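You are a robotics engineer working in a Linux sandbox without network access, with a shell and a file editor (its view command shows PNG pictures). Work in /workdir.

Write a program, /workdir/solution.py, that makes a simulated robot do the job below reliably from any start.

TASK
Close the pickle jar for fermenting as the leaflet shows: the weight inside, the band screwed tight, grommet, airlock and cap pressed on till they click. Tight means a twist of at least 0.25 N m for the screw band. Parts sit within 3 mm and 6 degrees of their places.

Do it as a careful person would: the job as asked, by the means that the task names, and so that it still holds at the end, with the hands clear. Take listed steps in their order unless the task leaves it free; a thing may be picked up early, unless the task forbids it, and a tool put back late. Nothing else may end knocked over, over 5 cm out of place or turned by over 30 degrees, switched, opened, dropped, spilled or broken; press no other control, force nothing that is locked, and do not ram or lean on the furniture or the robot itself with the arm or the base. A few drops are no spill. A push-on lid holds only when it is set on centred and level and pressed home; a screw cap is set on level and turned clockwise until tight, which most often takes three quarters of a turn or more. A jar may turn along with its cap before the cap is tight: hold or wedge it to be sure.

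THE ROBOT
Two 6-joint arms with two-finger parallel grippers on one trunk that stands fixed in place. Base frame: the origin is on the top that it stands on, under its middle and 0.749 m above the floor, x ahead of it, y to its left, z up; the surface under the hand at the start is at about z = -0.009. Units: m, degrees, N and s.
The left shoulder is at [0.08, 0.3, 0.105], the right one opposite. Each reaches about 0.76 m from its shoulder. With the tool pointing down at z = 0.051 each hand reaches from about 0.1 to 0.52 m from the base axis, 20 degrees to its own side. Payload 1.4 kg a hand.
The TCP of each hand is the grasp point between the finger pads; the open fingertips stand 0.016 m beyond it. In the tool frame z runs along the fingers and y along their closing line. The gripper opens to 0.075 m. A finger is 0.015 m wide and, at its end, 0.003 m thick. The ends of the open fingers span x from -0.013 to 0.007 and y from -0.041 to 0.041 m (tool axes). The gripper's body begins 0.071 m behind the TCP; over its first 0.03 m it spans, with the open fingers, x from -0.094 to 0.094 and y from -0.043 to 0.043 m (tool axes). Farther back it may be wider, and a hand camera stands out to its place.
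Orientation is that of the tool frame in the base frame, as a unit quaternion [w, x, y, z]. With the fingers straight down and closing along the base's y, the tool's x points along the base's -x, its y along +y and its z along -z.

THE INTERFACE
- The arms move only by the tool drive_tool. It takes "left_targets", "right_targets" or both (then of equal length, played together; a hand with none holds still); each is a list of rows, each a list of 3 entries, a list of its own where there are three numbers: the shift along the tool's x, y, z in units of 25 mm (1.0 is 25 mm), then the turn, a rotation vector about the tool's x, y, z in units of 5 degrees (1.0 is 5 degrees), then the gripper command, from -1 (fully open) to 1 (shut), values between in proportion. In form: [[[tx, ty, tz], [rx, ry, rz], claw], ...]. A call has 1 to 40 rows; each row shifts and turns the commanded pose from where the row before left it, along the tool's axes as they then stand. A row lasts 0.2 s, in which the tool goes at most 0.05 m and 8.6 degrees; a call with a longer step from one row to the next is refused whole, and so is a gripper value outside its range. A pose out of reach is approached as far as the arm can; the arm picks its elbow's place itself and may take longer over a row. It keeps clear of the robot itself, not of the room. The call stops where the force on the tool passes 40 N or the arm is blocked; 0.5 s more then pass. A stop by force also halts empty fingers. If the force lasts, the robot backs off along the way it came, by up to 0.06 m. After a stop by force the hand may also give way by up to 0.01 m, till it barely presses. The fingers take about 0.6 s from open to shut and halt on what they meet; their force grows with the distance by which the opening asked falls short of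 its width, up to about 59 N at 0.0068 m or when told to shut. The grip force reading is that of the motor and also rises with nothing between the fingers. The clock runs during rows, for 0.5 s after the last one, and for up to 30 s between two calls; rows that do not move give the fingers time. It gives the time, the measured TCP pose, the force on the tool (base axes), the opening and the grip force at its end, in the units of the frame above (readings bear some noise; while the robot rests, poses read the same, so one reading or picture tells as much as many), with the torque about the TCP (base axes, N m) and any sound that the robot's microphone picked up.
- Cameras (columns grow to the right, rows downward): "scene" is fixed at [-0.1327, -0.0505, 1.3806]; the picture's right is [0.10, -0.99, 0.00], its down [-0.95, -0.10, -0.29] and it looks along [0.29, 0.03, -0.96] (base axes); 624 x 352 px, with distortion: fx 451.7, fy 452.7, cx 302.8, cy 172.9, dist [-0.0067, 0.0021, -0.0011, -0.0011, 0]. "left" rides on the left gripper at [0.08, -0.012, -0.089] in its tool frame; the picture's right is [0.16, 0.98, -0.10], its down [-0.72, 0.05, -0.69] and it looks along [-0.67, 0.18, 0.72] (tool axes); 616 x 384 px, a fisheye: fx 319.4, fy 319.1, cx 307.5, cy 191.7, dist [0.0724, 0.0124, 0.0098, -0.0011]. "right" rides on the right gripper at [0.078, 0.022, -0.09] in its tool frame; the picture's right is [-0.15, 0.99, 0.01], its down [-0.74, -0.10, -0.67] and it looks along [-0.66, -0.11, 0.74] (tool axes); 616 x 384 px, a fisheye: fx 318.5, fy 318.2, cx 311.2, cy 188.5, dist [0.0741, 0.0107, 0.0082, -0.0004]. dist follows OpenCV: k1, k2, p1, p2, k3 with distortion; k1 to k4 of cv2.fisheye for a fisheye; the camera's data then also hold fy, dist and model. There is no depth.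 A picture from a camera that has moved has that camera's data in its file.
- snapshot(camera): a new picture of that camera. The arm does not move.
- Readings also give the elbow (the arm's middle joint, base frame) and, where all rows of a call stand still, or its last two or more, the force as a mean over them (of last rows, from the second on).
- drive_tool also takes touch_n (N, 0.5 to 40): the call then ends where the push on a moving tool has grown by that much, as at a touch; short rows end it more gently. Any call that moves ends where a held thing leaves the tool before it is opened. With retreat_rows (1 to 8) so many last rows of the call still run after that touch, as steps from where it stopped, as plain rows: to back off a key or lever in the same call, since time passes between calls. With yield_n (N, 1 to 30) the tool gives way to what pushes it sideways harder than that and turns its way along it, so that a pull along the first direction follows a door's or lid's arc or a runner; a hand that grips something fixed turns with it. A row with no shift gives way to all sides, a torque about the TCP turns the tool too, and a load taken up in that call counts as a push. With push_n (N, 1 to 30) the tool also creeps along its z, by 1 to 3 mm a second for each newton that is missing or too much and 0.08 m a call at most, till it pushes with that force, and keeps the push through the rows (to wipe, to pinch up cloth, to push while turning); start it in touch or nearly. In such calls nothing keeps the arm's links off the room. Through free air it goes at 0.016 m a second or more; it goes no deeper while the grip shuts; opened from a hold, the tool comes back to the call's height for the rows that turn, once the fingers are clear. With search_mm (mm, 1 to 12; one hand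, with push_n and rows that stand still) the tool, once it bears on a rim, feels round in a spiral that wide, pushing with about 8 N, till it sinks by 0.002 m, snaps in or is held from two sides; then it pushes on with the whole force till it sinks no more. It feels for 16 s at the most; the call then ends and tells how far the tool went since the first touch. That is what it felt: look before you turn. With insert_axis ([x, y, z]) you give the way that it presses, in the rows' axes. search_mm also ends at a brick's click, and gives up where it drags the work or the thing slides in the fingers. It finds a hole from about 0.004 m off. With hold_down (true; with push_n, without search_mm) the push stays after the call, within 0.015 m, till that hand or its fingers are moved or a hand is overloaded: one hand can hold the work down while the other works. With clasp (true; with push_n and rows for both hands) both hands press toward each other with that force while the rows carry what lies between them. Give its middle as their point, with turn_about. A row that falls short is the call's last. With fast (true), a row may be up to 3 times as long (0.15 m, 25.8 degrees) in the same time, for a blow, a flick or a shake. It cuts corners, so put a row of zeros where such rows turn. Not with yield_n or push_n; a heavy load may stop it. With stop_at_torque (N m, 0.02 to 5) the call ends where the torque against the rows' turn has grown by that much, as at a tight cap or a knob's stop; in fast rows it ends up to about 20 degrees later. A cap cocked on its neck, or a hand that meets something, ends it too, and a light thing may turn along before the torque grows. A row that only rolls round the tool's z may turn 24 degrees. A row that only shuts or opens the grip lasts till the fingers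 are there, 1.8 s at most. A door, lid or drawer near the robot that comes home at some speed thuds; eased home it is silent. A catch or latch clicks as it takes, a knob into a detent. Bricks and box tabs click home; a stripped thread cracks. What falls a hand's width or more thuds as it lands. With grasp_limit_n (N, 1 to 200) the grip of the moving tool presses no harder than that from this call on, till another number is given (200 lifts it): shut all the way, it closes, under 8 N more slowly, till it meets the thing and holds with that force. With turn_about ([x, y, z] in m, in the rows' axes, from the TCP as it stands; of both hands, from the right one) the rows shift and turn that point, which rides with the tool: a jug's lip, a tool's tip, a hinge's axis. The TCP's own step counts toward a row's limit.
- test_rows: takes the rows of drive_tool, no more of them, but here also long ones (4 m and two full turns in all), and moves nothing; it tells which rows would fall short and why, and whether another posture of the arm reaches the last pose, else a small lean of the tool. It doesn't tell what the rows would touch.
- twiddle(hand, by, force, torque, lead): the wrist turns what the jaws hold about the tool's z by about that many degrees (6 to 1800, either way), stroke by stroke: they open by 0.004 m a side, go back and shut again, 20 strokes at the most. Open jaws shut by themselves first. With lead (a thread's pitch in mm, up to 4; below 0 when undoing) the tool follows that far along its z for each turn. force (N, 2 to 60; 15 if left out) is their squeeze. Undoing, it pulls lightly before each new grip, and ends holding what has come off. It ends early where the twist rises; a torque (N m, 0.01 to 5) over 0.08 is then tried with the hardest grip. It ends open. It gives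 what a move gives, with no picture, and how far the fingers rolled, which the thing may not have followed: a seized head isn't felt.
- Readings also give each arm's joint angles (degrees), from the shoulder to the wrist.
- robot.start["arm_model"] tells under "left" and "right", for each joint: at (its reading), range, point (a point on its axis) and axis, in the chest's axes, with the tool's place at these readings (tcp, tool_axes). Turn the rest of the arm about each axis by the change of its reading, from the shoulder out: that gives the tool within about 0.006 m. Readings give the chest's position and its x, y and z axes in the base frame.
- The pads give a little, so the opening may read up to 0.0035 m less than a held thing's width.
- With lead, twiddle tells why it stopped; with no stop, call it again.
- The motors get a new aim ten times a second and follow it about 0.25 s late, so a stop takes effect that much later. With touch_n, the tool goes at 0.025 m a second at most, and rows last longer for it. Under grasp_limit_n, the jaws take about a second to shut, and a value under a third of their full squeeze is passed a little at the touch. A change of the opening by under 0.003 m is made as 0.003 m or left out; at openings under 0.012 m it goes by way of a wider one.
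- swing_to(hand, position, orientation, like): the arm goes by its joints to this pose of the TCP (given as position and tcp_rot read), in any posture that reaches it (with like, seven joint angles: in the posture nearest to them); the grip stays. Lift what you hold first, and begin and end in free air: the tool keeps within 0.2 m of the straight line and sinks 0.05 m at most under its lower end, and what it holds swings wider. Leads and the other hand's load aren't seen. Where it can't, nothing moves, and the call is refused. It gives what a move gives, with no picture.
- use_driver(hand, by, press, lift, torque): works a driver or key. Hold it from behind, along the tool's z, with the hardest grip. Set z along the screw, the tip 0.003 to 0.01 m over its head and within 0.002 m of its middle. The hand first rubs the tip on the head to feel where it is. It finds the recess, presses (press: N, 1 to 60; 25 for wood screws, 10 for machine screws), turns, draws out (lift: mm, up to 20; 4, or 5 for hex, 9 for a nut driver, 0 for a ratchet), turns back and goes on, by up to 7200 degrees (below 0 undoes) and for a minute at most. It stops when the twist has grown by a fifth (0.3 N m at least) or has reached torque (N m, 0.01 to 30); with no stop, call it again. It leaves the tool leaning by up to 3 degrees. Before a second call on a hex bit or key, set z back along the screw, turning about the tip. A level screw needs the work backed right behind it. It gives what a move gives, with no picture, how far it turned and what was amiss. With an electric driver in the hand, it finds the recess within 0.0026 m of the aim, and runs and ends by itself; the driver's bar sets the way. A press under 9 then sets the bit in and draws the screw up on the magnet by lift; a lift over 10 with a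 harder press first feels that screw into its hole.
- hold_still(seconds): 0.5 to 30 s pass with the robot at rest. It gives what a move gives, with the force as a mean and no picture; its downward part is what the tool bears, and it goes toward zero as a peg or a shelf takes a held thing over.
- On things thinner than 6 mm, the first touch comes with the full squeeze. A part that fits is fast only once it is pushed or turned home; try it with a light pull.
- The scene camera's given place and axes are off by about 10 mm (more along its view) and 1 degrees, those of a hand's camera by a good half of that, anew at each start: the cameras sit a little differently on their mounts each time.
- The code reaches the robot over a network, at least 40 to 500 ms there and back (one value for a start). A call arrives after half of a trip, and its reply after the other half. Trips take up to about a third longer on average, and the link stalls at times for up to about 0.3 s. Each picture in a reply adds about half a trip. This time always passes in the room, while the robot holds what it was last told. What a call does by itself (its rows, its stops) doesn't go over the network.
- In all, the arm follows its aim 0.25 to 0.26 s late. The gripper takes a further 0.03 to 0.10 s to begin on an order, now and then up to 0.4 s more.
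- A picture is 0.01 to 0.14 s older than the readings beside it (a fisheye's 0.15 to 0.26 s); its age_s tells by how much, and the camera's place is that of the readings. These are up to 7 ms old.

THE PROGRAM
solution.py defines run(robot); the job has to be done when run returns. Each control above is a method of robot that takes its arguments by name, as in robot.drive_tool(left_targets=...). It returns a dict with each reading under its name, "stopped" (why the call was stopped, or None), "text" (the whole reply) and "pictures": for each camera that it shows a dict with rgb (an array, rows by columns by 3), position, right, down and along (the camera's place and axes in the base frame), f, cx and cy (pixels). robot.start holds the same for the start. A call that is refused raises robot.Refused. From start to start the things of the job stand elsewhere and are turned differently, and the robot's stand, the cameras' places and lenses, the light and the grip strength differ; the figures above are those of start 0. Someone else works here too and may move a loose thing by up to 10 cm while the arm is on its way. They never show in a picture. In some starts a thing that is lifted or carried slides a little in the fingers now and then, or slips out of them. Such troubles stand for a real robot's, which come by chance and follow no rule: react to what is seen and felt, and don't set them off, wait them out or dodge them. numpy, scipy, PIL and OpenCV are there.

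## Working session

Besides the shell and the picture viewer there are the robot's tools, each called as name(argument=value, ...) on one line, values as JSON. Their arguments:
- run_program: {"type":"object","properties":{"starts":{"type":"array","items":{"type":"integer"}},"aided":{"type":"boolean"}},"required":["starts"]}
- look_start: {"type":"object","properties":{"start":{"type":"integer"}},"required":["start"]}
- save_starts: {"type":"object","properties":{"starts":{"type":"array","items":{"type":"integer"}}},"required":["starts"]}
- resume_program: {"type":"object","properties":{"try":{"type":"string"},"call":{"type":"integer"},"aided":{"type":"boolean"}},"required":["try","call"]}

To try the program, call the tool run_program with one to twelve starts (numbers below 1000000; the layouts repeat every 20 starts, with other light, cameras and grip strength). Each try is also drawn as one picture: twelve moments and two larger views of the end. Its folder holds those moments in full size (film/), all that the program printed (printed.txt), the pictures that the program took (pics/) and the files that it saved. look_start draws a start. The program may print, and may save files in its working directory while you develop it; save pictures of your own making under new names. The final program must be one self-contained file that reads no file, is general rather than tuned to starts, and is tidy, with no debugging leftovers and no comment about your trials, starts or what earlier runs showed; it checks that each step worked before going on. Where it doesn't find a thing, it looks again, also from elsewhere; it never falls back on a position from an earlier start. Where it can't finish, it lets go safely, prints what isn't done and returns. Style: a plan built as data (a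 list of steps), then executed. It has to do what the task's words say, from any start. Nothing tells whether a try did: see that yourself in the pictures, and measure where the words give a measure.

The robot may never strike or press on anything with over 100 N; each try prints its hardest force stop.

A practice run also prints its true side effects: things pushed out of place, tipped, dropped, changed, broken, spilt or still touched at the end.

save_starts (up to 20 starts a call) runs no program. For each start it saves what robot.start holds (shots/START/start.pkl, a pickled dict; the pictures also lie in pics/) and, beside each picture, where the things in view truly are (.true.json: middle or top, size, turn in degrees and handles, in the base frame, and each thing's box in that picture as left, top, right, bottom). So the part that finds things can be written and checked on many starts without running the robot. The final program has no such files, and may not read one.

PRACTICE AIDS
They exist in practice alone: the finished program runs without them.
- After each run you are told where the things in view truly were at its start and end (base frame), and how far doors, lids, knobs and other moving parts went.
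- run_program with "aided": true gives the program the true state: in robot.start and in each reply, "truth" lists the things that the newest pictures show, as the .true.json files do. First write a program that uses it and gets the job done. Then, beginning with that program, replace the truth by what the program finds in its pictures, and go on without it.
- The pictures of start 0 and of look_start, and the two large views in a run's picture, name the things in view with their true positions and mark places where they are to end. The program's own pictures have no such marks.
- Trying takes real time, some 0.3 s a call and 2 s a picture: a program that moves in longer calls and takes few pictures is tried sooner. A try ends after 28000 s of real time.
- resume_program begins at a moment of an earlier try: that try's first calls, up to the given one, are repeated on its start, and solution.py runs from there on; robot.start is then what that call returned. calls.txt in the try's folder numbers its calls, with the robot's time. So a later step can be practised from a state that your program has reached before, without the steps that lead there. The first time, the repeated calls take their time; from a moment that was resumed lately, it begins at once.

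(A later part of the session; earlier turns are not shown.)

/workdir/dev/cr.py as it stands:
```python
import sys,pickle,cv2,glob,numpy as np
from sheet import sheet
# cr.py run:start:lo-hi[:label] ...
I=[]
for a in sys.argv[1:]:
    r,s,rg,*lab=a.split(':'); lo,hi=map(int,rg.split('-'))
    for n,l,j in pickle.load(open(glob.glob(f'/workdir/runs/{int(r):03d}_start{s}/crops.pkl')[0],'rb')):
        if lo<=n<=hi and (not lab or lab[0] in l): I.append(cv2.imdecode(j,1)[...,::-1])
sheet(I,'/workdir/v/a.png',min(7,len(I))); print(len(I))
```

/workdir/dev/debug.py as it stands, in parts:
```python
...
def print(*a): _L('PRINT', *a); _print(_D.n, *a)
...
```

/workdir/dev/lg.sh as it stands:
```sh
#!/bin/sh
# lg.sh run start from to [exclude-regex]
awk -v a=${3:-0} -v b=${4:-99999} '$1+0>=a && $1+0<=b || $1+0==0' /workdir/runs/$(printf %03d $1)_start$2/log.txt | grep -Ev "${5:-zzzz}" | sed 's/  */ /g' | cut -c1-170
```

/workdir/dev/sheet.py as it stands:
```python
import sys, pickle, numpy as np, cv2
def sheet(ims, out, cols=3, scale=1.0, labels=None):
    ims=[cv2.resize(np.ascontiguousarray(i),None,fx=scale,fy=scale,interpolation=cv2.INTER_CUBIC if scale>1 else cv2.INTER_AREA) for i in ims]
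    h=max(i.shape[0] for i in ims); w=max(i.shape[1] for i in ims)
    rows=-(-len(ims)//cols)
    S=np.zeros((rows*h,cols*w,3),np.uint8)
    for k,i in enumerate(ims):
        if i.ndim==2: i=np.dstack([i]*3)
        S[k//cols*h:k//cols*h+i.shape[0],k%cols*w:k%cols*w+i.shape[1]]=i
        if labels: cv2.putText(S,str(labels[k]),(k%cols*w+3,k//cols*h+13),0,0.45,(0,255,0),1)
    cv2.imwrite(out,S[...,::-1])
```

```bash
cd /workdir/dev && ./lg.sh 17 1 120 330 '^ *[0-9]+ +[lr] n[0-9]|sight |blend|lower \('
```

```text
 0 === look over the table t=0.0
 120 LOWERED 0.6 T(1 1 4) t4
 120 let_go
 124 inspect
 125 watch left True q(-58 90 -74 1 -1 1) d0.19
 127 watch right True q(62 127 -97 4 -1 3) d0.31
 128 INSPECT sealing ring True me(0.2 0.1 0.2) t0.4 T(0 0 0) t0
 128 === lay the lid on the ring t=272.0
 128 present
 128 take
 128 grip left cost 1.7 q(-25 64 -80 22 -0 -3) pitch 10
 128 grip right cost 4.4 q(53 30 -22 15 1 1) pitch 24
 131 note vented lid True s0.74 (395 144 13) t0.6 T(386 144 13) t0
 131 weigh 8.0 -> (395.1 144.3 8.2)
 131 grip left cost 2.4 q(-25 65 -81 24 0 -3) pitch 10
 141 LOWERED -0.6 
 141 weigh 7.6 -> (395.4 144.2 7.6)
 147 hold vented lid (0.8 0.1 -0.8) ax(-9.5 -0.1)
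 148 ! drive_tool {'stopped': 'stopped in row 7 (left hand): the held thing left the tool; the commanded pose is now the measured one'}
 148 PRINT Setback: a part slipped out of the fingers.
 148 recover
 148 present
 151 hold vented lid (0.8 0.1 -0.8) ax(-9.5 -0.1)
 151 SEAT vented lid own mid(1.0 -0.7 31.1) t1.4 T(306 178 13) t0
 153 watch right True q(64 130 -95 -1 -2 4) d0.34
 155 hold vented lid (0.8 0.1 -0.8) ax(-9.5 -0.1)
 155 SEAT vented lid own mid(0.0 0.6 12.2) t0.2 T(306 178 13) t0
 156 SEAT vented lid side none t0.2 T(306 178 13) t0
 165 LOWERED -1.3 T(306 178 13) t0
 165 let_go
 167 ! drive_tool {'stopped': 'stopped in row 1 (left hand): the force on the tool passed its limit at 40 N (the readings are from after the stop); the commanded pose is 
 169 inspect
 171 watch left True q(-57 90 -73 0 -1 1) d0.19
 173 watch right True q(62 126 -96 4 -1 2) d0.31
 174 INSPECT vented lid True me(0.4 0.2 -0.2) t0.5 T(306 178 13) t0
 174 === screw the band tight t=352.9
 174 present
 174 take
 174 grip left cost 2.2 q(14 103 -124 30 2 -10) pitch 12
 174 grip right cost inf q(74 15 180 -199 11 -107) pitch 12
 177 note screw band True s0.69 (260 350 17) t0.3 T(251 348 18) t0
 177 weigh 8.0 -> (260.1 350.0 7.4)
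 177 grip left cost 3.1 q(14 102 -123 30 2 -10) pitch 12
 186 LOWERED -0.3 
 186 weigh 7.1 -> (260.2 350.1 7.1)
 193 hold screw band (0.2 0.2 0.1) ax(-11.7 0.5)
 195 hold screw band (0.2 0.3 -0.4) ax(-12.0 0.1)
 195 SEAT screw band own mid(-0.9 1.4 46.0) t0.5 T(0 1 43) t0 y110/63
 197 watch right True q(62 126 -96 4 -1 2) d0.31
 200 hold screw band (0.4 0.4 -0.6) ax(-12.2 -0.0)
 200 SEAT screw band own mid(-0.1 -0.9 23.3) t0.3 T(0 -1 25) t0 y110/63
 201 SEAT screw band side mid(-0.2 1.2 24.5) t0.3 T(0 -1 25) t0 y110/63
 210 LOWERED 0.2 T(1 0 7) t0 y110/63
 211 twist
 218 twist
 230 twist
 242 twist
 253 twist
 265 twist
 276 twist
 285 twist
 295 twist
 300 ! drive_tool {'stopped': 'stopped in row 30 (left hand): the torque grew by the amount asked; the commanded pose is now the measured one'}
 301 twist
 309 let_go
 314 inspect
 316 watch left True q(-57 89 -73 -0 -2 2) d0.19
 318 watch right True q(61 126 -95 3 0 2) d0.31
 319 INSPECT screw band True me(0.0 0.3 0.7) t0.2 T(0 0 -2) t0 y-1/44
 319 === press the grommet into the lid t=676.5
 319 present
 319 take
 319 grip left cost 6.1 q(-76 54 -64 -0 27 -109) pitch 28
 319 grip right cost 3.4 q(60 101 -122 43 0 -0) pitch 22
 322 note grommet True s0.52 (190 -79 15) t1.9 T(183 -79 15) t0
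 322 weigh 8.0 -> (190.3 -79.3 8.0)
 322 grip right cost 4.1 q(59 101 -122 42 1 -0) pitch 22
```

```bash
cd /workdir/dev && ./lg.sh 17 1 108 124 'blend|lower \(';  ./lg.sh 17 1 144 174 'blend|lower \('; python cr.py 17:1:147-174; python - <<'E'
import pickle
r=pickle.load(open('/workdir/runs/017_start1/rec.pkl','rb'))
for i in (148,149,166,167):
    n,k,res=r[i]
    print(i,n,str(k)[:300],{a:b for a,b in res.items() if a.startswith('left') or a in('stopped','heard')})
E
```

```text
 0 === look over the table t=0.0
 108 l n3 (226 -6 161) e(-0.8 -0.5 0.2) F(2 -3 2) Mz0.05 w6.9 me(-0.9 -0.5 12.1) t0.1 T(2 -1 12) t1
 109 l n3 (226 -6 161) e(-1.4 -1.0 0.3) F(2 -3 2) Mz0.00 w6.9 me(-0.9 -0.5 12.1) t0.1 T(2 -1 12) t1
 110 l n3 (226 -6 160) e(-1.4 -1.1 -0.1) F(1 -4 2) Mz-0.02 w6.9 me(-0.1 -0.2 11.6) t0.1 T(2 -1 11) t1
 111 sight check_hold ['l'] r27 s0.70 d(0.3 0.0 -0.3) ax(0.3 0.2) sd(0.8 0.6 1.3)
 111 hold sealing ring (-1.9 23.5 -0.1) ax(-9.3 0.3)
 111 sight sight_seat ['l'] r42 s0.36 d(0.3 0.3 1.2) ax(0.6 0.2) sd(0.5 0.4 1.2)
 111 SEAT sealing ring own mid(-0.3 -0.4 10.4) t0.4 T(2 -1 11) t1
 112 sight sight_seat ['r'] r42 s0.27 d(-2.5 3.6 1.1) ax(0.3 -0.2) sd(1.3 1.7 1.4)
 112 sight sight_seat ['r'] r27 s0.37 d(1.7 0.2 -4.5) ax(-1.3 -1.3) sd(2.2 3.0 1.7)
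 112 SEAT sealing ring side mid(1.7 0.1 7.0) t0.4 T(2 -1 11) t1
 113 l n3 (226 -5 156) e(-0.8 -0.5 0.2) F(2 -4 2) Mz0.05 w6.9 me(0.4 0.4 7.8) t0.3 T(2 0 8) t1
 114 l n3 (226 -5 156) e(-0.5 -0.2 0.1) F(2 -4 2) Mz0.01 w6.9 me(0.4 0.4 7.8) t0.3 T(2 0 8) t1
 115 l n3 (225 -5 157) e(-0.6 -0.3 0.6) F(3 -3 2) Mz-0.02 w6.9 me(0.1 -0.1 8.7) t0.5 T(3 0 8) t1
 116 l n3 (226 -5 155) e(-0.4 0.2 0.3) F(2 -3 2) Mz0.00 w6.9 me(0.3 0.5 6.9) t0.5 T(3 1 7) t1
 117 l n3 (225 -5 153) e(-0.5 0.3 0.8) F(2 -4 4) Mz0.00 w6.9 me(0.1 0.2 5.4) t0.5 T(2 1 5) t1
 118 l n3 (226 -5 153) e(-0.5 0.5 1.9) F(2 -3 4) Mz-0.01 w6.9 me(0.2 0.0 4.5) t0.6 T(2 1 5) t1
 119 l n3 (225 -5 151) e(-0.9 0.5 2.3) F(2 -3 5) Mz-0.01 w6.9 me(-0.1 -0.1 2.9) t0.6 T(2 1 4) t3
 120 l n3 (225 -5 150) e(-0.9 0.6 3.2) F(1 -2 8) Mz-0.03 w6.9 me(-0.1 -0.2 1.9) t0.7 T(1 1 4) t4
 120 LOWERED 0.6 T(1 1 4) t4
 120 let_go
 121 l n3 (225 -5 150) e(-0.5 0.3 0.4) F(-1 3 -1) Mz0.02 w6.9 me(0.2 -0.0 2.3) t0.7 T(1 1 4) t4
 122 l n2 (226 -6 151) e(-0.3 -0.3 0.8) F(-2 4 -2) Mz-0.03 w15.8 T(0 0 0) t0
 123 l n5 (226 -6 166) e(0.5 -1.0 0.4) F(-3 4 -2) Mz0.00 w15.8 T(0 0 0) t0
 124 l n5 (224 -3 194) e(0.4 -1.3 -1.3) F(0 0 -2) Mz0.00 w15.8 T(0 0 0) t0
 124 inspect
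 0 === look over the table t=0.0
 144 l n2 (394 146 31) e(0.9 -1.0 -0.1) F(2 -1 -0) Mz0.02 w52.1 T(386 144 13) t0
 145 l n5 (394 146 44) e(0.7 -1.2 -1.2) F(0 -0 -2) Mz0.03 w52.1 T(385 144 26) t0
 146 l n4 (394 145 61) e(0.5 -1.4 -0.4) F(-1 0 -2) Mz-0.02 w52.1 T(385 144 42) t0
 147 sight check_hold ['l'] r27 s0.61 d(-0.8 0.4 0.8) ax(-0.4 0.2) sd(0.8 0.2 1.3)
 147 hold vented lid (0.8 0.1 -0.8) ax(-9.5 -0.1)
 148 ! drive_tool {'stopped': 'stopped in row 7 (left hand): the held thing left the tool; the commanded pose is now the measured one'}
 148 PRINT Setback: a part slipped out of the fingers.
 148 recover
 148 present
 150 l n14 (246 5 183) e(-0.3 -0.2 0.3) F(-2 3 -2) Mz0.03 w0.0 me(-0.3 -0.2 31.4) t1.4 T(306 178 13) t0
 151 sight check_hold ['l'] r27 s0.07 d(-6.7 -3.9 -0.0) ax(7.5 -12.0) sd(0.6 0.7 1.3)
 151 hold vented lid (0.8 0.1 -0.8) ax(-9.5 -0.1)
 151 sight sight_seat ['l'] r27 s0.71 d(-1.3 0.5 0.3) ax(0.0 0.1) sd(0.6 0.6 1.5)
 151 SEAT vented lid own mid(1.0 -0.7 31.1) t1.4 T(306 178 13) t0
 152 l n4 (245 6 169) e(-0.5 0.7 -0.3) F(2 -4 2) Mz-0.02 w0.0 me(-0.6 0.7 17.6) t0.2 T(306 178 13) t0
 153 r n20 (128 -160 231) e(1.7 -0.9 -0.1) F(0 0 1) Mz0.03 w74.9 T(306 178 13) t0
 153 watch right True q(64 130 -95 -1 -2 4) d0.34
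 154 l n3 (245 6 164) e(-0.5 0.5 -0.2) F(3 -4 2) Mz-0.01 w0.0 me(-0.5 0.5 12.7) t0.2 T(306 178 13) t0
 155 sight check_hold ['l'] r27 s0.17 d(-3.3 1.3 -5.1) ax(-6.2 9.8) sd(0.6 0.6 1.3)
 155 hold vented lid (0.8 0.1 -0.8) ax(-9.5 -0.1)
 155 sight sight_seat ['l'] r27 s0.68 d(-0.6 -0.1 0.5) ax(0.0 0.0) sd(0.6 0.7 1.4)
 155 SEAT vented lid own mid(0.0 0.6 12.2) t0.2 T(306 178 13) t0
 156 sight sight_seat ['r'] r27 s0.58 d(-1.1 1.7 -1.4) ax(-0.0 0.0) sd(2.1 2.9 1.8)
 156 sight sight_seat ['r'] r27 s0.03 d(-3.3 3.0 1.9) ax(0.4 -0.5) sd(2.4 3.3 1.8)
 156 SEAT vented lid side none t0.2 T(306 178 13) t0
 157 l n3 (245 6 162) e(-0.2 0.5 1.3) F(1 0 1) Mz0.04 w0.0 me(-0.3 0.5 10.2) t0.3 T(306 178 13) t0
 158 l n3 (245 6 161) e(0.3 0.7 1.0) F(1 -1 2) Mz0.01 w0.0 me(0.4 0.4 8.9) t0.3 T(306 178 13) t0
 159 l n3 (244 5 159) e(-0.4 -0.1 -0.4) F(0 -0 -1) Mz0.02 w0.0 me(-0.6 -0.7 7.6) t0.1 T(306 178 13) t0
 160 l n3 (245 5 160) e(-0.3 -0.0 -1.0) F(1 -2 -1) Mz0.01 w0.0 me(0.0 -0.1 8.2) t0.2 T(306 178 13) t0
 161 l n3 (245 5 159) e(-0.3 -0.4 0.7) F(-2 2 -2) Mz0.04 w0.0 me(0.0 -0.5 7.7) t0.2 T(306 178 13) t0
 162 l n3 (245 6 158) e(-0.5 0.0 1.3) F(1 -2 2) Mz0.02 w0.0 me(-0.2 0.2 6.3) t0.1 T(306 178 13) t0
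 163 l n3 (245 6 155) e(-0.3 0.6 0.4) F(2 -3 2) Mz0.01 w0.0 me(0.1 0.6 3.4) t0.1 T(306 178 13) t0
 164 l n3 (245 6 153) e(-0.3 0.6 -0.1) F(2 -3 2) Mz0.06 w0.0 me(0.1 0.6 0.9) t0.1 T(306 178 13) t0
 165 l n3 (245 6 151) e(-0.4 0.5 0.7) F(2 -4 2) Mz0.04 w0.0 me(0.1 0.5 -0.3) t0.1 T(306 178 13) t0
 165 LOWERED -1.3 T(306 178 13) t0
 165 let_go
 166 l n3 (245 6 152) e(-0.3 0.5 -0.4) F(2 -4 1) Mz0.02 w0.0 me(0.1 0.7 0.1) t0.1 T(306 178 13) t0
 167 ! drive_tool {'stopped': 'stopped in row 1 (left hand): the force on the tool passed its limit at 40 N (the readings are from after the stop); the commanded pose is 
 167 l n2 (246 4 154) e(0.0 0.0 0.0) F(0 -1 2) Mz-0.05 w55.4 T(306 178 13) t0
 168 l n5 (245 5 167) e(0.4 -0.2 -0.5) F(-3 3 -3) Mz0.01 w63.0 T(306 178 13) t0
 169 l n5 (243 10 196) e(0.7 -0.1 -0.9) F(-1 1 -2) Mz0.00 w63.0 T(306 178 13) t0
 169 inspect
 171 l n4 (215 47 199) e(0.1 0.6 -0.0) F(1 -1 1) Mz-0.01 w74.9 T(306 178 13) t0
 171 watch left True q(-57 90 -73 0 -1 1) d0.19
 172 sight inspect ['l'] r27 s0.52 d(-1.1 0.9 -0.2) ax(-0.3 -1.0) sd(0.9 1.2 1.6)
 173 r n4 (144 -139 223) e(1.7 -2.6 -0.1) F(-1 1 2) Mz-0.10 w74.9 T(306 178 13) t0
 173 watch right True q(62 126 -96 4 -1 2) d0.31
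 174 sight inspect ['r'] r27 s0.53 d(-1.2 1.4 -3.0) ax(-0.2 0.5) sd(2.0 2.7 1.7)
 174 INSPECT vented lid True me(0.4 0.2 -0.2) t0.5 T(306 178 13) t0
 174 === screw the band tight t=352.9
 174 present
 174 take
 174 grip left cost 2.2 q(14 103 -124 30 2 -10) pitch 12
 174 grip right cost inf q(74 15 180 -199 11 -107) pitch 12
9
148 drive_tool {'left_targets': [[[-0.14074915254299852, -0.04017629316399982, -0.7720080997836241], [0.04101121114072049, -0.04203615108033225, 0.003680497022487699], 1.0], [[0.7971451547339288, 0.04585961389582204, -0.24141342979864916], [-3.930443241430217e-05, -7.098382753444069e-06, 5.847613409874615e-06], 1. {'stopped': 'stopped in row 7 (left hand): the held thing left the tool; the commanded pose is now the measured one', 'left_position': [0.2841, 0.1766, 0.0883], 'left_tcp_rot': [0.066, 0.219, 0.973, -0.018], 'left_force': [-0.5, 0.2, 0.4], 'left_moment': [0.02, 0.02, 0.01], 'left_gripper_width': 0.0307, 'left_gripper_force': 0.0, 'left_joint angles': [28.4, -0.6, 0.0, 112.8, 60.0, 90.1, 3.0], 'left_elbow': [0.0749, 0.2921, 0.3691], "left joints allow a turn about the tool's z of": [130.0, -120.0]}
149 swing_to {'hand': 'left', 'position': [0.2841, 0.1766, 0.0883], 'orientation': [0.06602079982843506, 0.21906901761253453, 0.9733066398949594, -0.01800567268048229]} {'stopped': None, 'left_position': [0.2841, 0.1767, 0.0883], 'left_tcp_rot': [0.066, 0.219, 0.973, -0.018], 'left_force': [0.1, -0.6, 0.7], 'left_moment': [0.0, -0.03, 0.0], 'left_gripper_width': 0.0056, 'left_gripper_force': 0.0, 'left_joint angles': [28.4, -0.6, 0.0, 112.8, 60.0, 90.1, 3.0], 'left_elbow': [0.0749, 0.2921, 0.3691]}
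166 drive_tool {'left_targets': [[[0.0035525208593431036, 3.5463500452103238e-06, -0.060110775846517375], [6.099133375684897e-05, 0.013448472191941648, -0.00014526725812537844], 1.0], [[0.0, 0.0, 0.0], [0.0, 0.0, 0.0], 1.0], [[0.0, 0.0, 0.0], [0.0, 0.0, 0.0], 1.0]]} {'stopped': None, 'left_position': [0.2435, 0.0137, 0.1512], 'left_tcp_rot': [0.052, 0.474, 0.878, -0.035], 'left_force': [0.8, -3.5, 1.4], 'left_mean force': [2.07, -3.89, 1.44], 'left_moment': [0.02, -0.01, 0.02], 'left_gripper_width': 0.0, 'left_gripper_force': 17.7, 'left_joint angles': [57.0, 18.6, 0.0, 76.0, 78.1, 89.3, 0.3], 'left_elbow': [0.117, 0.2119, 0.3548], "left joints allow a turn about the tool's z of": [120.0, -120.0]}
167 drive_tool {'left_targets': [[[0.0, 0.0, 0.0], [0.0, 0.0, 0.0], -0.6800000000000002], [[0.0, 0.0, 0.0], [0.0, 0.0, 0.0], -0.6800000000000002]]} {'stopped': 'stopped in row 1 (left hand): the force on the tool passed its limit at 40 N (the readings are from after the stop); the commanded pose is now the measured one', 'left_position': [0.244, 0.0113, 0.1537], 'left_tcp_rot': [0.058, 0.474, 0.878, -0.04], 'left_force': [-2.9, 5.4, -3.2], 'left_mean force': [0.26, -0.56, 1.86], 'left_moment': [0.0, -0.07, -0.05], 'left_gripper_width': 0.0554, 'left_gripper_force': 0.0, 'left_joint angles': [57.0, 18.6, 0.0, 75.5, 78.0, 89.1, 0.3], 'left_elbow': [0.1169, 0.213, 0.3548], "left joints allow a turn about the tool's z of": [120.0, -120.0]}
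```

View /workdir/v/a.png

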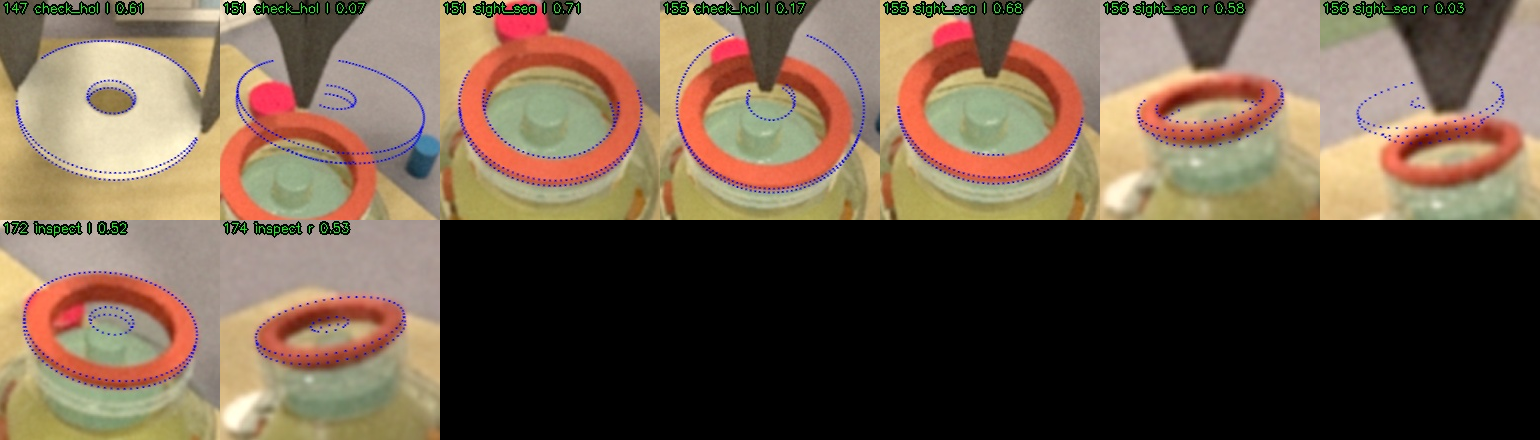

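```bash
cd /workdir/dev && ./lg.sh 17 3 27 604 '^ *[0-9]+ +[lr] n[0-9]|sight |blend|lower \(|grip |hold |watch|twist|let_go|inspect$|take|present|weigh '
```

```text
 0 === look over the table t=0.0
 27 note jar True s0.40 (206 127 73) t0.4 T(212 128 73) t0
 27 note screw band True s0.60 (346 156 20) t0.5 T(350 158 21) t0
 27 note vented lid True s0.70 (303 -98 17) t0.1 T(310 -96 15) t0
 27 note sealing ring True s0.73 (412 119 15) t0.5 T(416 121 15) t0
 27 note airlock cap True s0.64 (282 -270 18) t1.4 T(290 -267 17) t0
 27 note airlock float True s0.71 (403 -89 27) t0.9 T(409 -86 26) t0
 27 note glass weight True s0.40 (434 55 22) t2.3 T(439 57 22) t0
 27 note grommet True s0.47 (210 -20 17) t1.2 T(216 -19 18) t0
 27 note airlock True s0.39 (340 -180 46) t0.8 T(347 -177 44) t0
 27 === stand the jar where both hands reach it t=64.5
 29 note jar True s0.36 (209 124 77) t0.5 T(212 128 73) t0
 34 set_down
 43 LOWERED 2.4 T(293 5 73) t0
 47 === lay the weight into the jar t=120.3
 49 note glass weight True s0.44 (435 54 21) t1.0 T(439 57 22) t0
 60 SEAT glass weight own mid(3.9 -2.8 53.3) t4.2 T(7 -6 48) t0
 66 SEAT glass weight own mid(1.1 0.5 28.9) t0.0 T(4 -2 27) t3
 67 SEAT glass weight side none t0.0 T(4 -2 27) t3
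 82 LOWERED 1.7 T(2 -1 1) t0
 90 INSPECT glass weight True me(0.6 0.1 -0.8) t0.6 T(1 -1 -1) t0
 90 === lay the sealing ring on the rim t=186.0
 93 note sealing ring True s0.82 (413 120 16) t0.6 T(416 121 15) t0
 101 LOWERED -0.6 
 111 SEAT sealing ring own mid(-1.7 0.2 32.4) t1.5 T(-2 -1 33) t1
 116 SEAT sealing ring own mid(-2.4 -0.3 9.6) t0.2 T(-1 -1 12) t1
 117 SEAT sealing ring side mid(-0.5 1.6 10.2) t0.2 T(-1 -1 12) t1
 119 SEAT sealing ring own mid(-1.3 0.4 11.3) t0.2 T(0 0 12) t1
 120 SEAT sealing ring side mid(0.4 1.1 11.0) t0.2 T(0 0 12) t1
 129 LOWERED -0.9 T(1 1 3) t4
 137 INSPECT sealing ring True me(-0.2 0.4 -0.8) t0.4 T(0 0 0) t0
 137 === lay the lid on the ring t=259.0
 140 note vented lid True s0.71 (303 -98 18) t0.6 T(310 -96 15) t0
 149 LOWERED -0.7 
 158 SEAT vented lid own mid(0.8 -0.2 31.5) t1.1 T(0 0 32) t1
 163 SEAT vented lid own mid(-0.6 0.6 14.7) t0.1 T(-1 1 14) t0
 164 SEAT vented lid side mid(-0.5 1.3 14.2) t0.1 T(-1 1 14) t0
 171 LOWERED -1.3 T(0 0 1) t0
 179 INSPECT vented lid True me(-0.1 -0.3 -0.0) t0.3 T(1 0 -0) t0
 179 === screw the band tight t=322.7
 182 note screw band True s0.66 (346 157 21) t0.2 T(350 158 21) t0
 191 LOWERED -0.7 
 198 SEAT screw band own mid(-0.8 1.3 44.3) t0.1 T(-1 1 44) t0 y-133/-126
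 204 SEAT screw band own mid(1.0 -0.8 23.1) t0.2 T(0 0 25) t0 y-133/-126
 205 SEAT screw band side mid(0.7 2.4 24.4) t0.2 T(0 0 25) t0 y-133/-126
 217 LOWERED -0.4 T(0 0 6) t0 y-133/-126
 284 ! drive_tool {'stopped': 'stopped in row 4 (left hand): the torque grew by the amount asked; the commanded pose is now the measured one'}
 303 INSPECT screw band True me(0.3 -0.1 0.0) t0.6 T(0 0 0) t0 y36/-131
 303 === press the grommet into the lid t=563.8
 306 note grommet True s0.47 (206 -21 21) t1.6 T(216 -19 18) t0
 314 LOWERED 0.5 
 322 SEAT grommet own mid(-4.8 -5.2 26.8) t16.3 T(-2 0 23) t5
 329 SEAT grommet own mid(-1.7 1.8 6.7) t15.8 T(2 6 6) t17
 330 SEAT grommet side none t15.8 T(2 6 6) t17
 333 SEAT grommet own mid(0.4 0.7 10.7) t0.2 T(4 4 9) t2
 334 SEAT grommet side none t0.2 T(4 4 9) t2
 341 LOWERED 6.2 T(4 4 6) t0
 350 LOWERED 5.9 T(3 5 6) t0
 359 LOWERED 5.6 T(1 2 6) t2
 368 LOWERED 6.0 T(2 4 6) t1
 377 LOWERED 6.0 T(2 3 6) t1
 387 LOWERED 5.5 T(3 6 6) t0
 396 LOWERED 4.7 T(0 1 5) t0
 405 LOWERED 5.8 T(1 5 6) t0
 415 LOWERED 4.8 T(3 1 6) t1
 424 LOWERED 5.7 T(3 3 5) t0
 431 LOWERED 6.3 T(0 1 5) t0
 431 PRINT Setback: the grommet does not go in.
 431 recover
 434 SEAT grommet own mid(-4.6 -1.5 26.8) t0.3 T(-2 1 26) t1
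 441 SEAT grommet own mid(-0.7 1.1 10.2) t0.2 T(2 4 10) t1
 442 SEAT grommet side none t0.2 T(2 4 10) t1
 451 LOWERED 6.2 T(4 5 6) t0
 459 LOWERED 6.0 T(5 4 7) t1
 467 LOWERED 5.9 T(4 2 7) t1
 475 LOWERED 6.1 T(4 4 6) t0
 483 LOWERED 7.1 T(4 2 6) t1
 490 LOWERED 7.7 T(3 4 6) t2
 500 LOWERED 2.3 T(0 0 2) t2
 505 ! drive_tool {'heard': 'snap'}
 505 LOWERED -0.0 T(0 0 1) t0
 514 INSPECT grommet True me(-0.0 -0.3 -1.0) t0.5 T(0 -1 -0) t0
 514 === press the airlock into the grommet t=856.7
 517 note airlock True s0.57 (340 -180 46) t0.8 T(348 -177 44) t0
 526 SEAT airlock own mid(-2.6 0.2 35.9) t0.5 T(-4 -2 38) t0
 531 SEAT airlock own mid(-1.6 -0.0 17.9) t0.3 T(-3 -2 19) t0
 532 SEAT airlock side mid(-1.5 -2.0 19.9) t0.3 T(-3 -2 19) t0
 534 SEAT airlock own mid(-0.1 0.6 19.7) t0.5 T(-1 -1 20) t1
 535 SEAT airlock side mid(-0.4 -1.1 21.5) t0.5 T(-1 -1 20) t1
 548 LOWERED -0.1 T(0 -1 1) t0
 554 ! drive_tool {'heard': 'snap'}
 554 LOWERED -2.3 T(0 0 1) t1
 562 INSPECT airlock True me(0.3 -0.1 -0.7) t0.4 T(0 -1 -0) t0
 562 === put the float into the airlock t=926.5
 565 note airlock float True s0.65 (402 -87 27) t1.5 T(410 -86 26) t0
 574 SEAT airlock float own mid(0.1 1.3 57.8) t0.7 T(-1 -1 59) t4
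 579 SEAT airlock float own mid(-1.8 2.1 41.3) t0.4 T(-3 0 43) t4
 580 SEAT airlock float side mid(-1.4 -0.9 43.2) t0.4 T(-3 0 43) t4
 582 SEAT airlock float own mid(0.5 0.7 41.3) t0.3 T(-1 -1 42) t4
 583 SEAT airlock float side mid(-0.1 -0.9 43.8) t0.3 T(-1 -1 42) t4
 595 LOWERED -1.0 T(0 -2 15) t3
 603 INSPECT airlock float False me(-0.3 0.1 14.2) t0.0 T(-1 -1 -0) t0
 603 PRINT Setback: the airlock float does not sit in its place.
 603 recover
```

```bash
cd /workdir/dev && ./lg.sh 17 3 303 336 'blend|lower \('; ./lg.sh 17 3 431 443 'blend|lower \(';python cr.py 17:3:304-336 17:3:432-443 17:3:49-67; python - <<'E'
import pickle
r=pickle.load(open('/workdir/runs/017_start3/rec.pkl','rb'))
for i in range(316,324):
    print(i,[ (t['centre'],t['tilt']) for t in r[i][2]['truth'] if t['name']=='grommet'], r[i][2].get('left_position'),r[i][2].get('right_position'))
E
```

```text
 0 === look over the table t=0.0
 303 sight inspect ['r'] r31 s0.56 d(0.9 4.7 1.2) ax(-0.6 0.1) sd(1.5 2.0 1.8)
 303 INSPECT screw band True me(0.3 -0.1 0.0) t0.6 T(0 0 0) t0 y36/-131
 303 === press the grommet into the lid t=563.8
 303 present
 303 take
 303 grip left cost 6.3 q(-73 74 -94 27 31 -81) pitch 32
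 303 grip right cost 5.5 q(70 91 -113 49 -19 41) pitch 32
 304 l n27 (210 450 272) e(0.3 -0.9 1.9) F(0 0 -0) Mz-0.01 w75.0 T(216 -19 18) t0
 305 r n12 (180 -34 72) e(-2.2 -3.4 -1.9) F(1 -0 1) Mz0.04 w42.0 T(216 -19 18) t0
 306 note grommet True s0.47 (206 -21 21) t1.6 T(216 -19 18) t0
 306 weigh 11.9 -> (207.7 -20.3 12.6)
 306 grip right cost 6.3 q(70 89 -111 44 -21 49) pitch 30
 307 r n5 (196 -26 43) e(-2.7 -3.0 -2.6) F(-1 -2 -0) Mz0.07 w42.0 T(216 -19 18) t0
 308 r n3 (199 -22 45) e(-1.7 -2.0 -2.4) F(-2 -3 -1) Mz0.00 w42.0 T(216 -19 18) t0
 309 r n3 (203 -23 43) e(-2.1 -3.1 -2.3) F(-1 -2 -0) Mz-0.03 w42.0 T(216 -19 18) t0
 310 r n3 (203 -21 40) e(-1.4 -2.3 -1.2) F(-0 -0 2) Mz-0.01 w42.0 T(216 -19 18) t0
 311 r n3 (202 -23 36) e(-0.7 -2.2 -1.9) F(-0 -2 0) Mz-0.01 w42.0 T(216 -19 18) t0
 312 r n3 (203 -22 34) e(-0.9 -2.9 -2.7) F(-1 -2 0) Mz0.00 w42.0 T(216 -19 18) t0
 313 r n3 (203 -22 33) e(-0.8 -3.1 -2.1) F(-1 0 2) Mz0.01 w42.0 T(216 -19 18) t0
 314 r n3 (201 -22 30) e(-1.0 -2.6 -2.0) F(1 1 4) Mz0.04 w41.8 T(216 -19 18) t0
 314 LOWERED 0.5 
 314 weigh 13.1 -> (207.1 -20.5 13.1)
 315 r n5 (202 -21 37) e(-1.0 -1.9 -4.2) F(1 -0 -2) Mz-0.01 w42.0 T(216 -19 18) t0
 316 r n3 (202 -21 38) e(-1.3 -1.3 -4.1) F(0 0 -2) Mz0.02 w42.0 T(216 -19 18) t0
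 317 r n2 (201 -22 39) e(-1.5 -2.0 -2.9) F(0 0 -0) Mz-0.01 w15.4 T(217 -18 18) t0
 318 r n5 (201 -21 52) e(-1.5 -1.3 -4.1) F(0 -0 -2) Mz0.00 w15.4 T(217 -18 30) t0
 319 r n4 (201 -22 69) e(-1.8 -1.7 -3.7) F(-0 0 -2) Mz0.03 w15.4 T(216 -19 45) t3
 320 sight check_hold ['r'] r11 s0.25 d(-1.2 -2.2 -0.8) ax(7.3 1.9) sd(2.8 0.5 1.7)
 320 hold grommet (0.9 -1.7 -0.6) ax(-35.1 -0.0)
 321 r n18 (278 -5 188) e(-4.2 -2.0 -3.9) F(-1 -3 -3) Mz0.03 w15.4 me(-4.0 -2.4 27.3) t1.0 T(-2 0 23) t5
 322 sight check_hold ['r'] r11 s0.25 d(-1.1 -0.1 2.6) ax(8.9 13.4) sd(2.0 2.2 1.4)
 322 hold grommet (-1.6 -1.1 -0.4) ax(-46.2 -0.1)
 322 sight sight_seat ['r'] r31 s0.58 d(0.1 2.9 2.2) ax(0.1 0.1) sd(0.7 0.7 1.1)
 322 SEAT grommet own mid(-4.8 -5.2 26.8) t16.3 T(-2 0 23) t5
 323 r n6 (277 -4 171) e(-3.4 -0.7 -3.7) F(2 2 2) Mz0.03 w20.1 me(-3.3 -1.2 14.4) t1.0 T(0 5 9) t20
 324 l n18 (183 137 225) e(0.4 2.6 -0.7) F(0 -1 2) Mz0.05 w75.0 T(0 5 9) t20
 324 watch left True q(-49 121 -93 8 -6 6) d0.31
 325 r n3 (278 -3 168) e(-2.2 -0.4 -1.7) F(0 1 4) Mz-0.01 w20.1 me(-2.1 -0.6 11.4) t0.8 T(1 6 7) t17
 326 r n3 (279 -4 168) e(-3.1 -0.9 -2.9) F(-1 -1 1) Mz-0.03 w20.1 me(-1.1 -0.8 11.5) t0.7 T(1 6 7) t18
 327 r n3 (281 -3 171) e(-1.8 -0.7 -1.6) F(-2 -2 -2) Mz0.00 w20.1 me(0.9 0.2 14.0) t0.2 T(3 7 9) t18
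 328 r n3 (279 -3 169) e(-3.3 -0.9 -3.2) F(2 1 2) Mz0.05 w20.1 me(-1.4 -0.2 11.6) t0.3 T(2 6 6) t17
 329 sight check_hold ['r'] r11 s0.36 d(-0.1 2.6 -2.3) ax(-9.1 -12.6) sd(2.0 2.2 1.0)
 329 hold grommet (1.0 0.6 -0.7) ax(-35.1 -0.1)
 329 sight sight_seat ['r'] r31 s0.57 d(-0.7 -0.4 3.4) ax(-0.3 0.1) sd(0.7 0.7 1.0)
 329 SEAT grommet own mid(-1.7 1.8 6.7) t15.8 T(2 6 6) t17
 330 sight sight_seat ['l'] r31 s0.55 d(2.5 -5.7 -0.2) ax(0.1 -0.1) sd(1.8 2.1 1.5)
 330 sight sight_seat ['l'] r11 s-0.01 d(0.9 3.9 -7.1) ax(-9.0 -12.4) sd(4.8 5.7 3.0)
 330 SEAT grommet side none t15.8 T(2 6 6) t17
 331 r n6 (284 1 174) e(-3.1 0.5 -1.5) F(-2 -3 -2) Mz0.00 w20.1 me(0.1 1.7 13.7) t0.7 T(4 6 9) t2
 332 r n3 (284 -1 174) e(-2.7 0.4 -1.6) F(-1 -3 -3) Mz-0.01 w20.1 me(0.5 0.1 13.1) t0.1 T(4 4 9) t2
 333 sight check_hold ['r'] r11 s0.31 d(1.0 1.3 -1.1) ax(0.1 0.2) sd(1.9 2.1 1.4)
 333 hold grommet (1.1 0.7 -0.4) ax(-35.2 -0.1)
 333 sight sight_seat ['r'] r31 s0.63 d(0.1 -0.4 2.1) ax(0.0 0.3) sd(0.6 0.7 1.1)
 333 SEAT grommet own mid(0.4 0.7 10.7) t0.2 T(4 4 9) t2
 334 sight sight_seat ['l'] r31 s0.54 d(2.9 -5.8 -0.3) ax(0.2 -0.1) sd(1.8 2.1 1.5)
 334 sight sight_seat ['l'] r11 s0.19 d(3.2 4.5 -4.8) ax(0.1 0.3) sd(4.8 5.8 2.9)
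 334 SEAT grommet side none t0.2 T(4 4 9) t2
 335 r n3 (284 -2 170) e(-3.1 -0.8 -1.6) F(1 1 5) Mz-0.02 w20.1 me(0.0 -1.2 9.1) t0.2 T(3 3 5) t2
 336 r n3 (284 -2 170) e(-3.2 -1.2 -1.7) F(-1 -0 2) Mz-0.01 w20.1 me(-0.1 -0.8 9.0) t0.3 T(3 3 5) t2
 0 === look over the table t=0.0
 431 r n3 (282 -3 167) e(0.7 4.8 6.1) F(1 1 7) Mz0.00 w20.3 me(-2.3 -1.4 6.3) t0.2 T(0 1 5) t0
 431 LOWERED 6.3 T(0 1 5) t0
 431 PRINT Setback: the grommet does not go in.
 431 recover
 432 r n6 (282 -3 202) e(-2.4 -0.3 -1.5) F(-2 -2 -3) Mz0.00 w20.3 me(-1.9 -1.9 40.9) t0.2 T(-1 1 39) t0
 432 present
 433 r n3 (280 -1 189) e(-4.3 -0.1 -2.8) F(2 1 1) Mz0.00 w20.3 me(-4.2 -0.4 28.2) t0.4 T(-2 1 26) t1
 434 sight check_hold ['r'] r11 s0.40 d(1.1 0.7 0.9) ax(-0.1 0.3) sd(1.9 2.1 1.4)
 434 hold grommet (0.5 0.4 -1.1) ax(-35.1 -0.1)
 434 sight sight_seat ['r'] r31 s0.60 d(0.7 1.0 2.4) ax(-0.1 0.2) sd(0.7 0.7 1.2)
 434 SEAT grommet own mid(-4.6 -1.5 26.8) t0.3 T(-2 1 26) t1
 435 r n4 (281 -1 176) e(-3.8 -0.8 -2.3) F(2 2 2) Mz-0.03 w20.3 me(-3.6 -1.0 15.7) t0.3 T(-1 2 13) t1
 436 l n3 (183 137 226) e(0.3 2.0 -0.6) F(-1 0 -1) Mz0.04 w75.0 T(-1 2 13) t1
 436 watch left True q(-49 121 -93 8 -6 7) d0.31
 437 r n3 (280 -1 170) e(-4.1 -0.7 -2.9) F(3 3 2) Mz0.00 w20.3 me(-4.0 -0.9 10.1) t0.3 T(-1 2 7) t1
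 438 r n3 (286 0 174) e(-2.1 -0.2 -1.4) F(-3 -2 -2) Mz0.04 w20.3 me(1.3 0.4 13.9) t0.4 T(3 5 11) t0
 439 r n3 (285 1 174) e(-2.1 0.6 -1.1) F(-1 -1 -1) Mz-0.02 w20.3 me(0.4 0.8 13.5) t0.3 T(2 4 11) t1
 440 r n3 (284 0 172) e(-2.4 0.7 -1.8) F(1 1 1) Mz-0.01 w20.3 me(-0.2 0.2 12.4) t0.3 T(2 4 10) t1
 441 sight check_hold ['r'] r11 s0.29 d(0.3 0.3 0.3) ax(-0.2 0.1) sd(1.9 2.1 1.4)
 441 hold grommet (0.3 0.4 -1.3) ax(-35.1 -0.2)
 441 sight sight_seat ['r'] r31 s0.63 d(0.5 -0.9 2.5) ax(0.1 0.3) sd(0.6 0.7 1.1)
 441 SEAT grommet own mid(-0.7 1.1 10.2) t0.2 T(2 4 10) t1
 442 sight sight_seat ['l'] r31 s0.54 d(3.6 -5.3 -0.2) ax(0.1 -0.1) sd(1.8 2.1 1.5)
 442 sight sight_seat ['l'] r11 s0.17 d(2.0 3.9 -5.0) ax(-0.2 0.1) sd(4.8 5.8 3.0)
 442 SEAT grommet side none t0.2 T(2 4 10) t1
 443 r n3 (284 -1 168) e(-3.2 0.1 -1.9) F(-0 1 2) Mz-0.01 w20.3 me(-1.1 -0.5 8.3) t0.3 T(1 3 6) t1
26
316 [([0.216, -0.019, 0.018], 0)] [0.215, 0.4534, 0.2744] [0.1957, -0.0027, 0.043]
317 [([0.217, -0.018, 0.018], 0)] [0.215, 0.4534, 0.2744] [0.1955, -0.0034, 0.0442]
318 [([0.217, -0.018, 0.03], 0)] [0.215, 0.4534, 0.2744] [0.1956, -0.0032, 0.0571]
319 [([0.216, -0.019, 0.045], 3)] [0.215, 0.4534, 0.2744] [0.1954, -0.0041, 0.0735]
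320 [([0.216, -0.019, 0.045], 3)] None None
321 [([0.292, 0.004, 0.165], 5)] [0.215, 0.4535, 0.2744] [0.2786, 0.01, 0.1982]
322 [([0.292, 0.004, 0.165], 5)] None None
323 [([0.294, 0.009, 0.151], 20)] [0.215, 0.4535, 0.2744] [0.2758, 0.0086, 0.1854]
```

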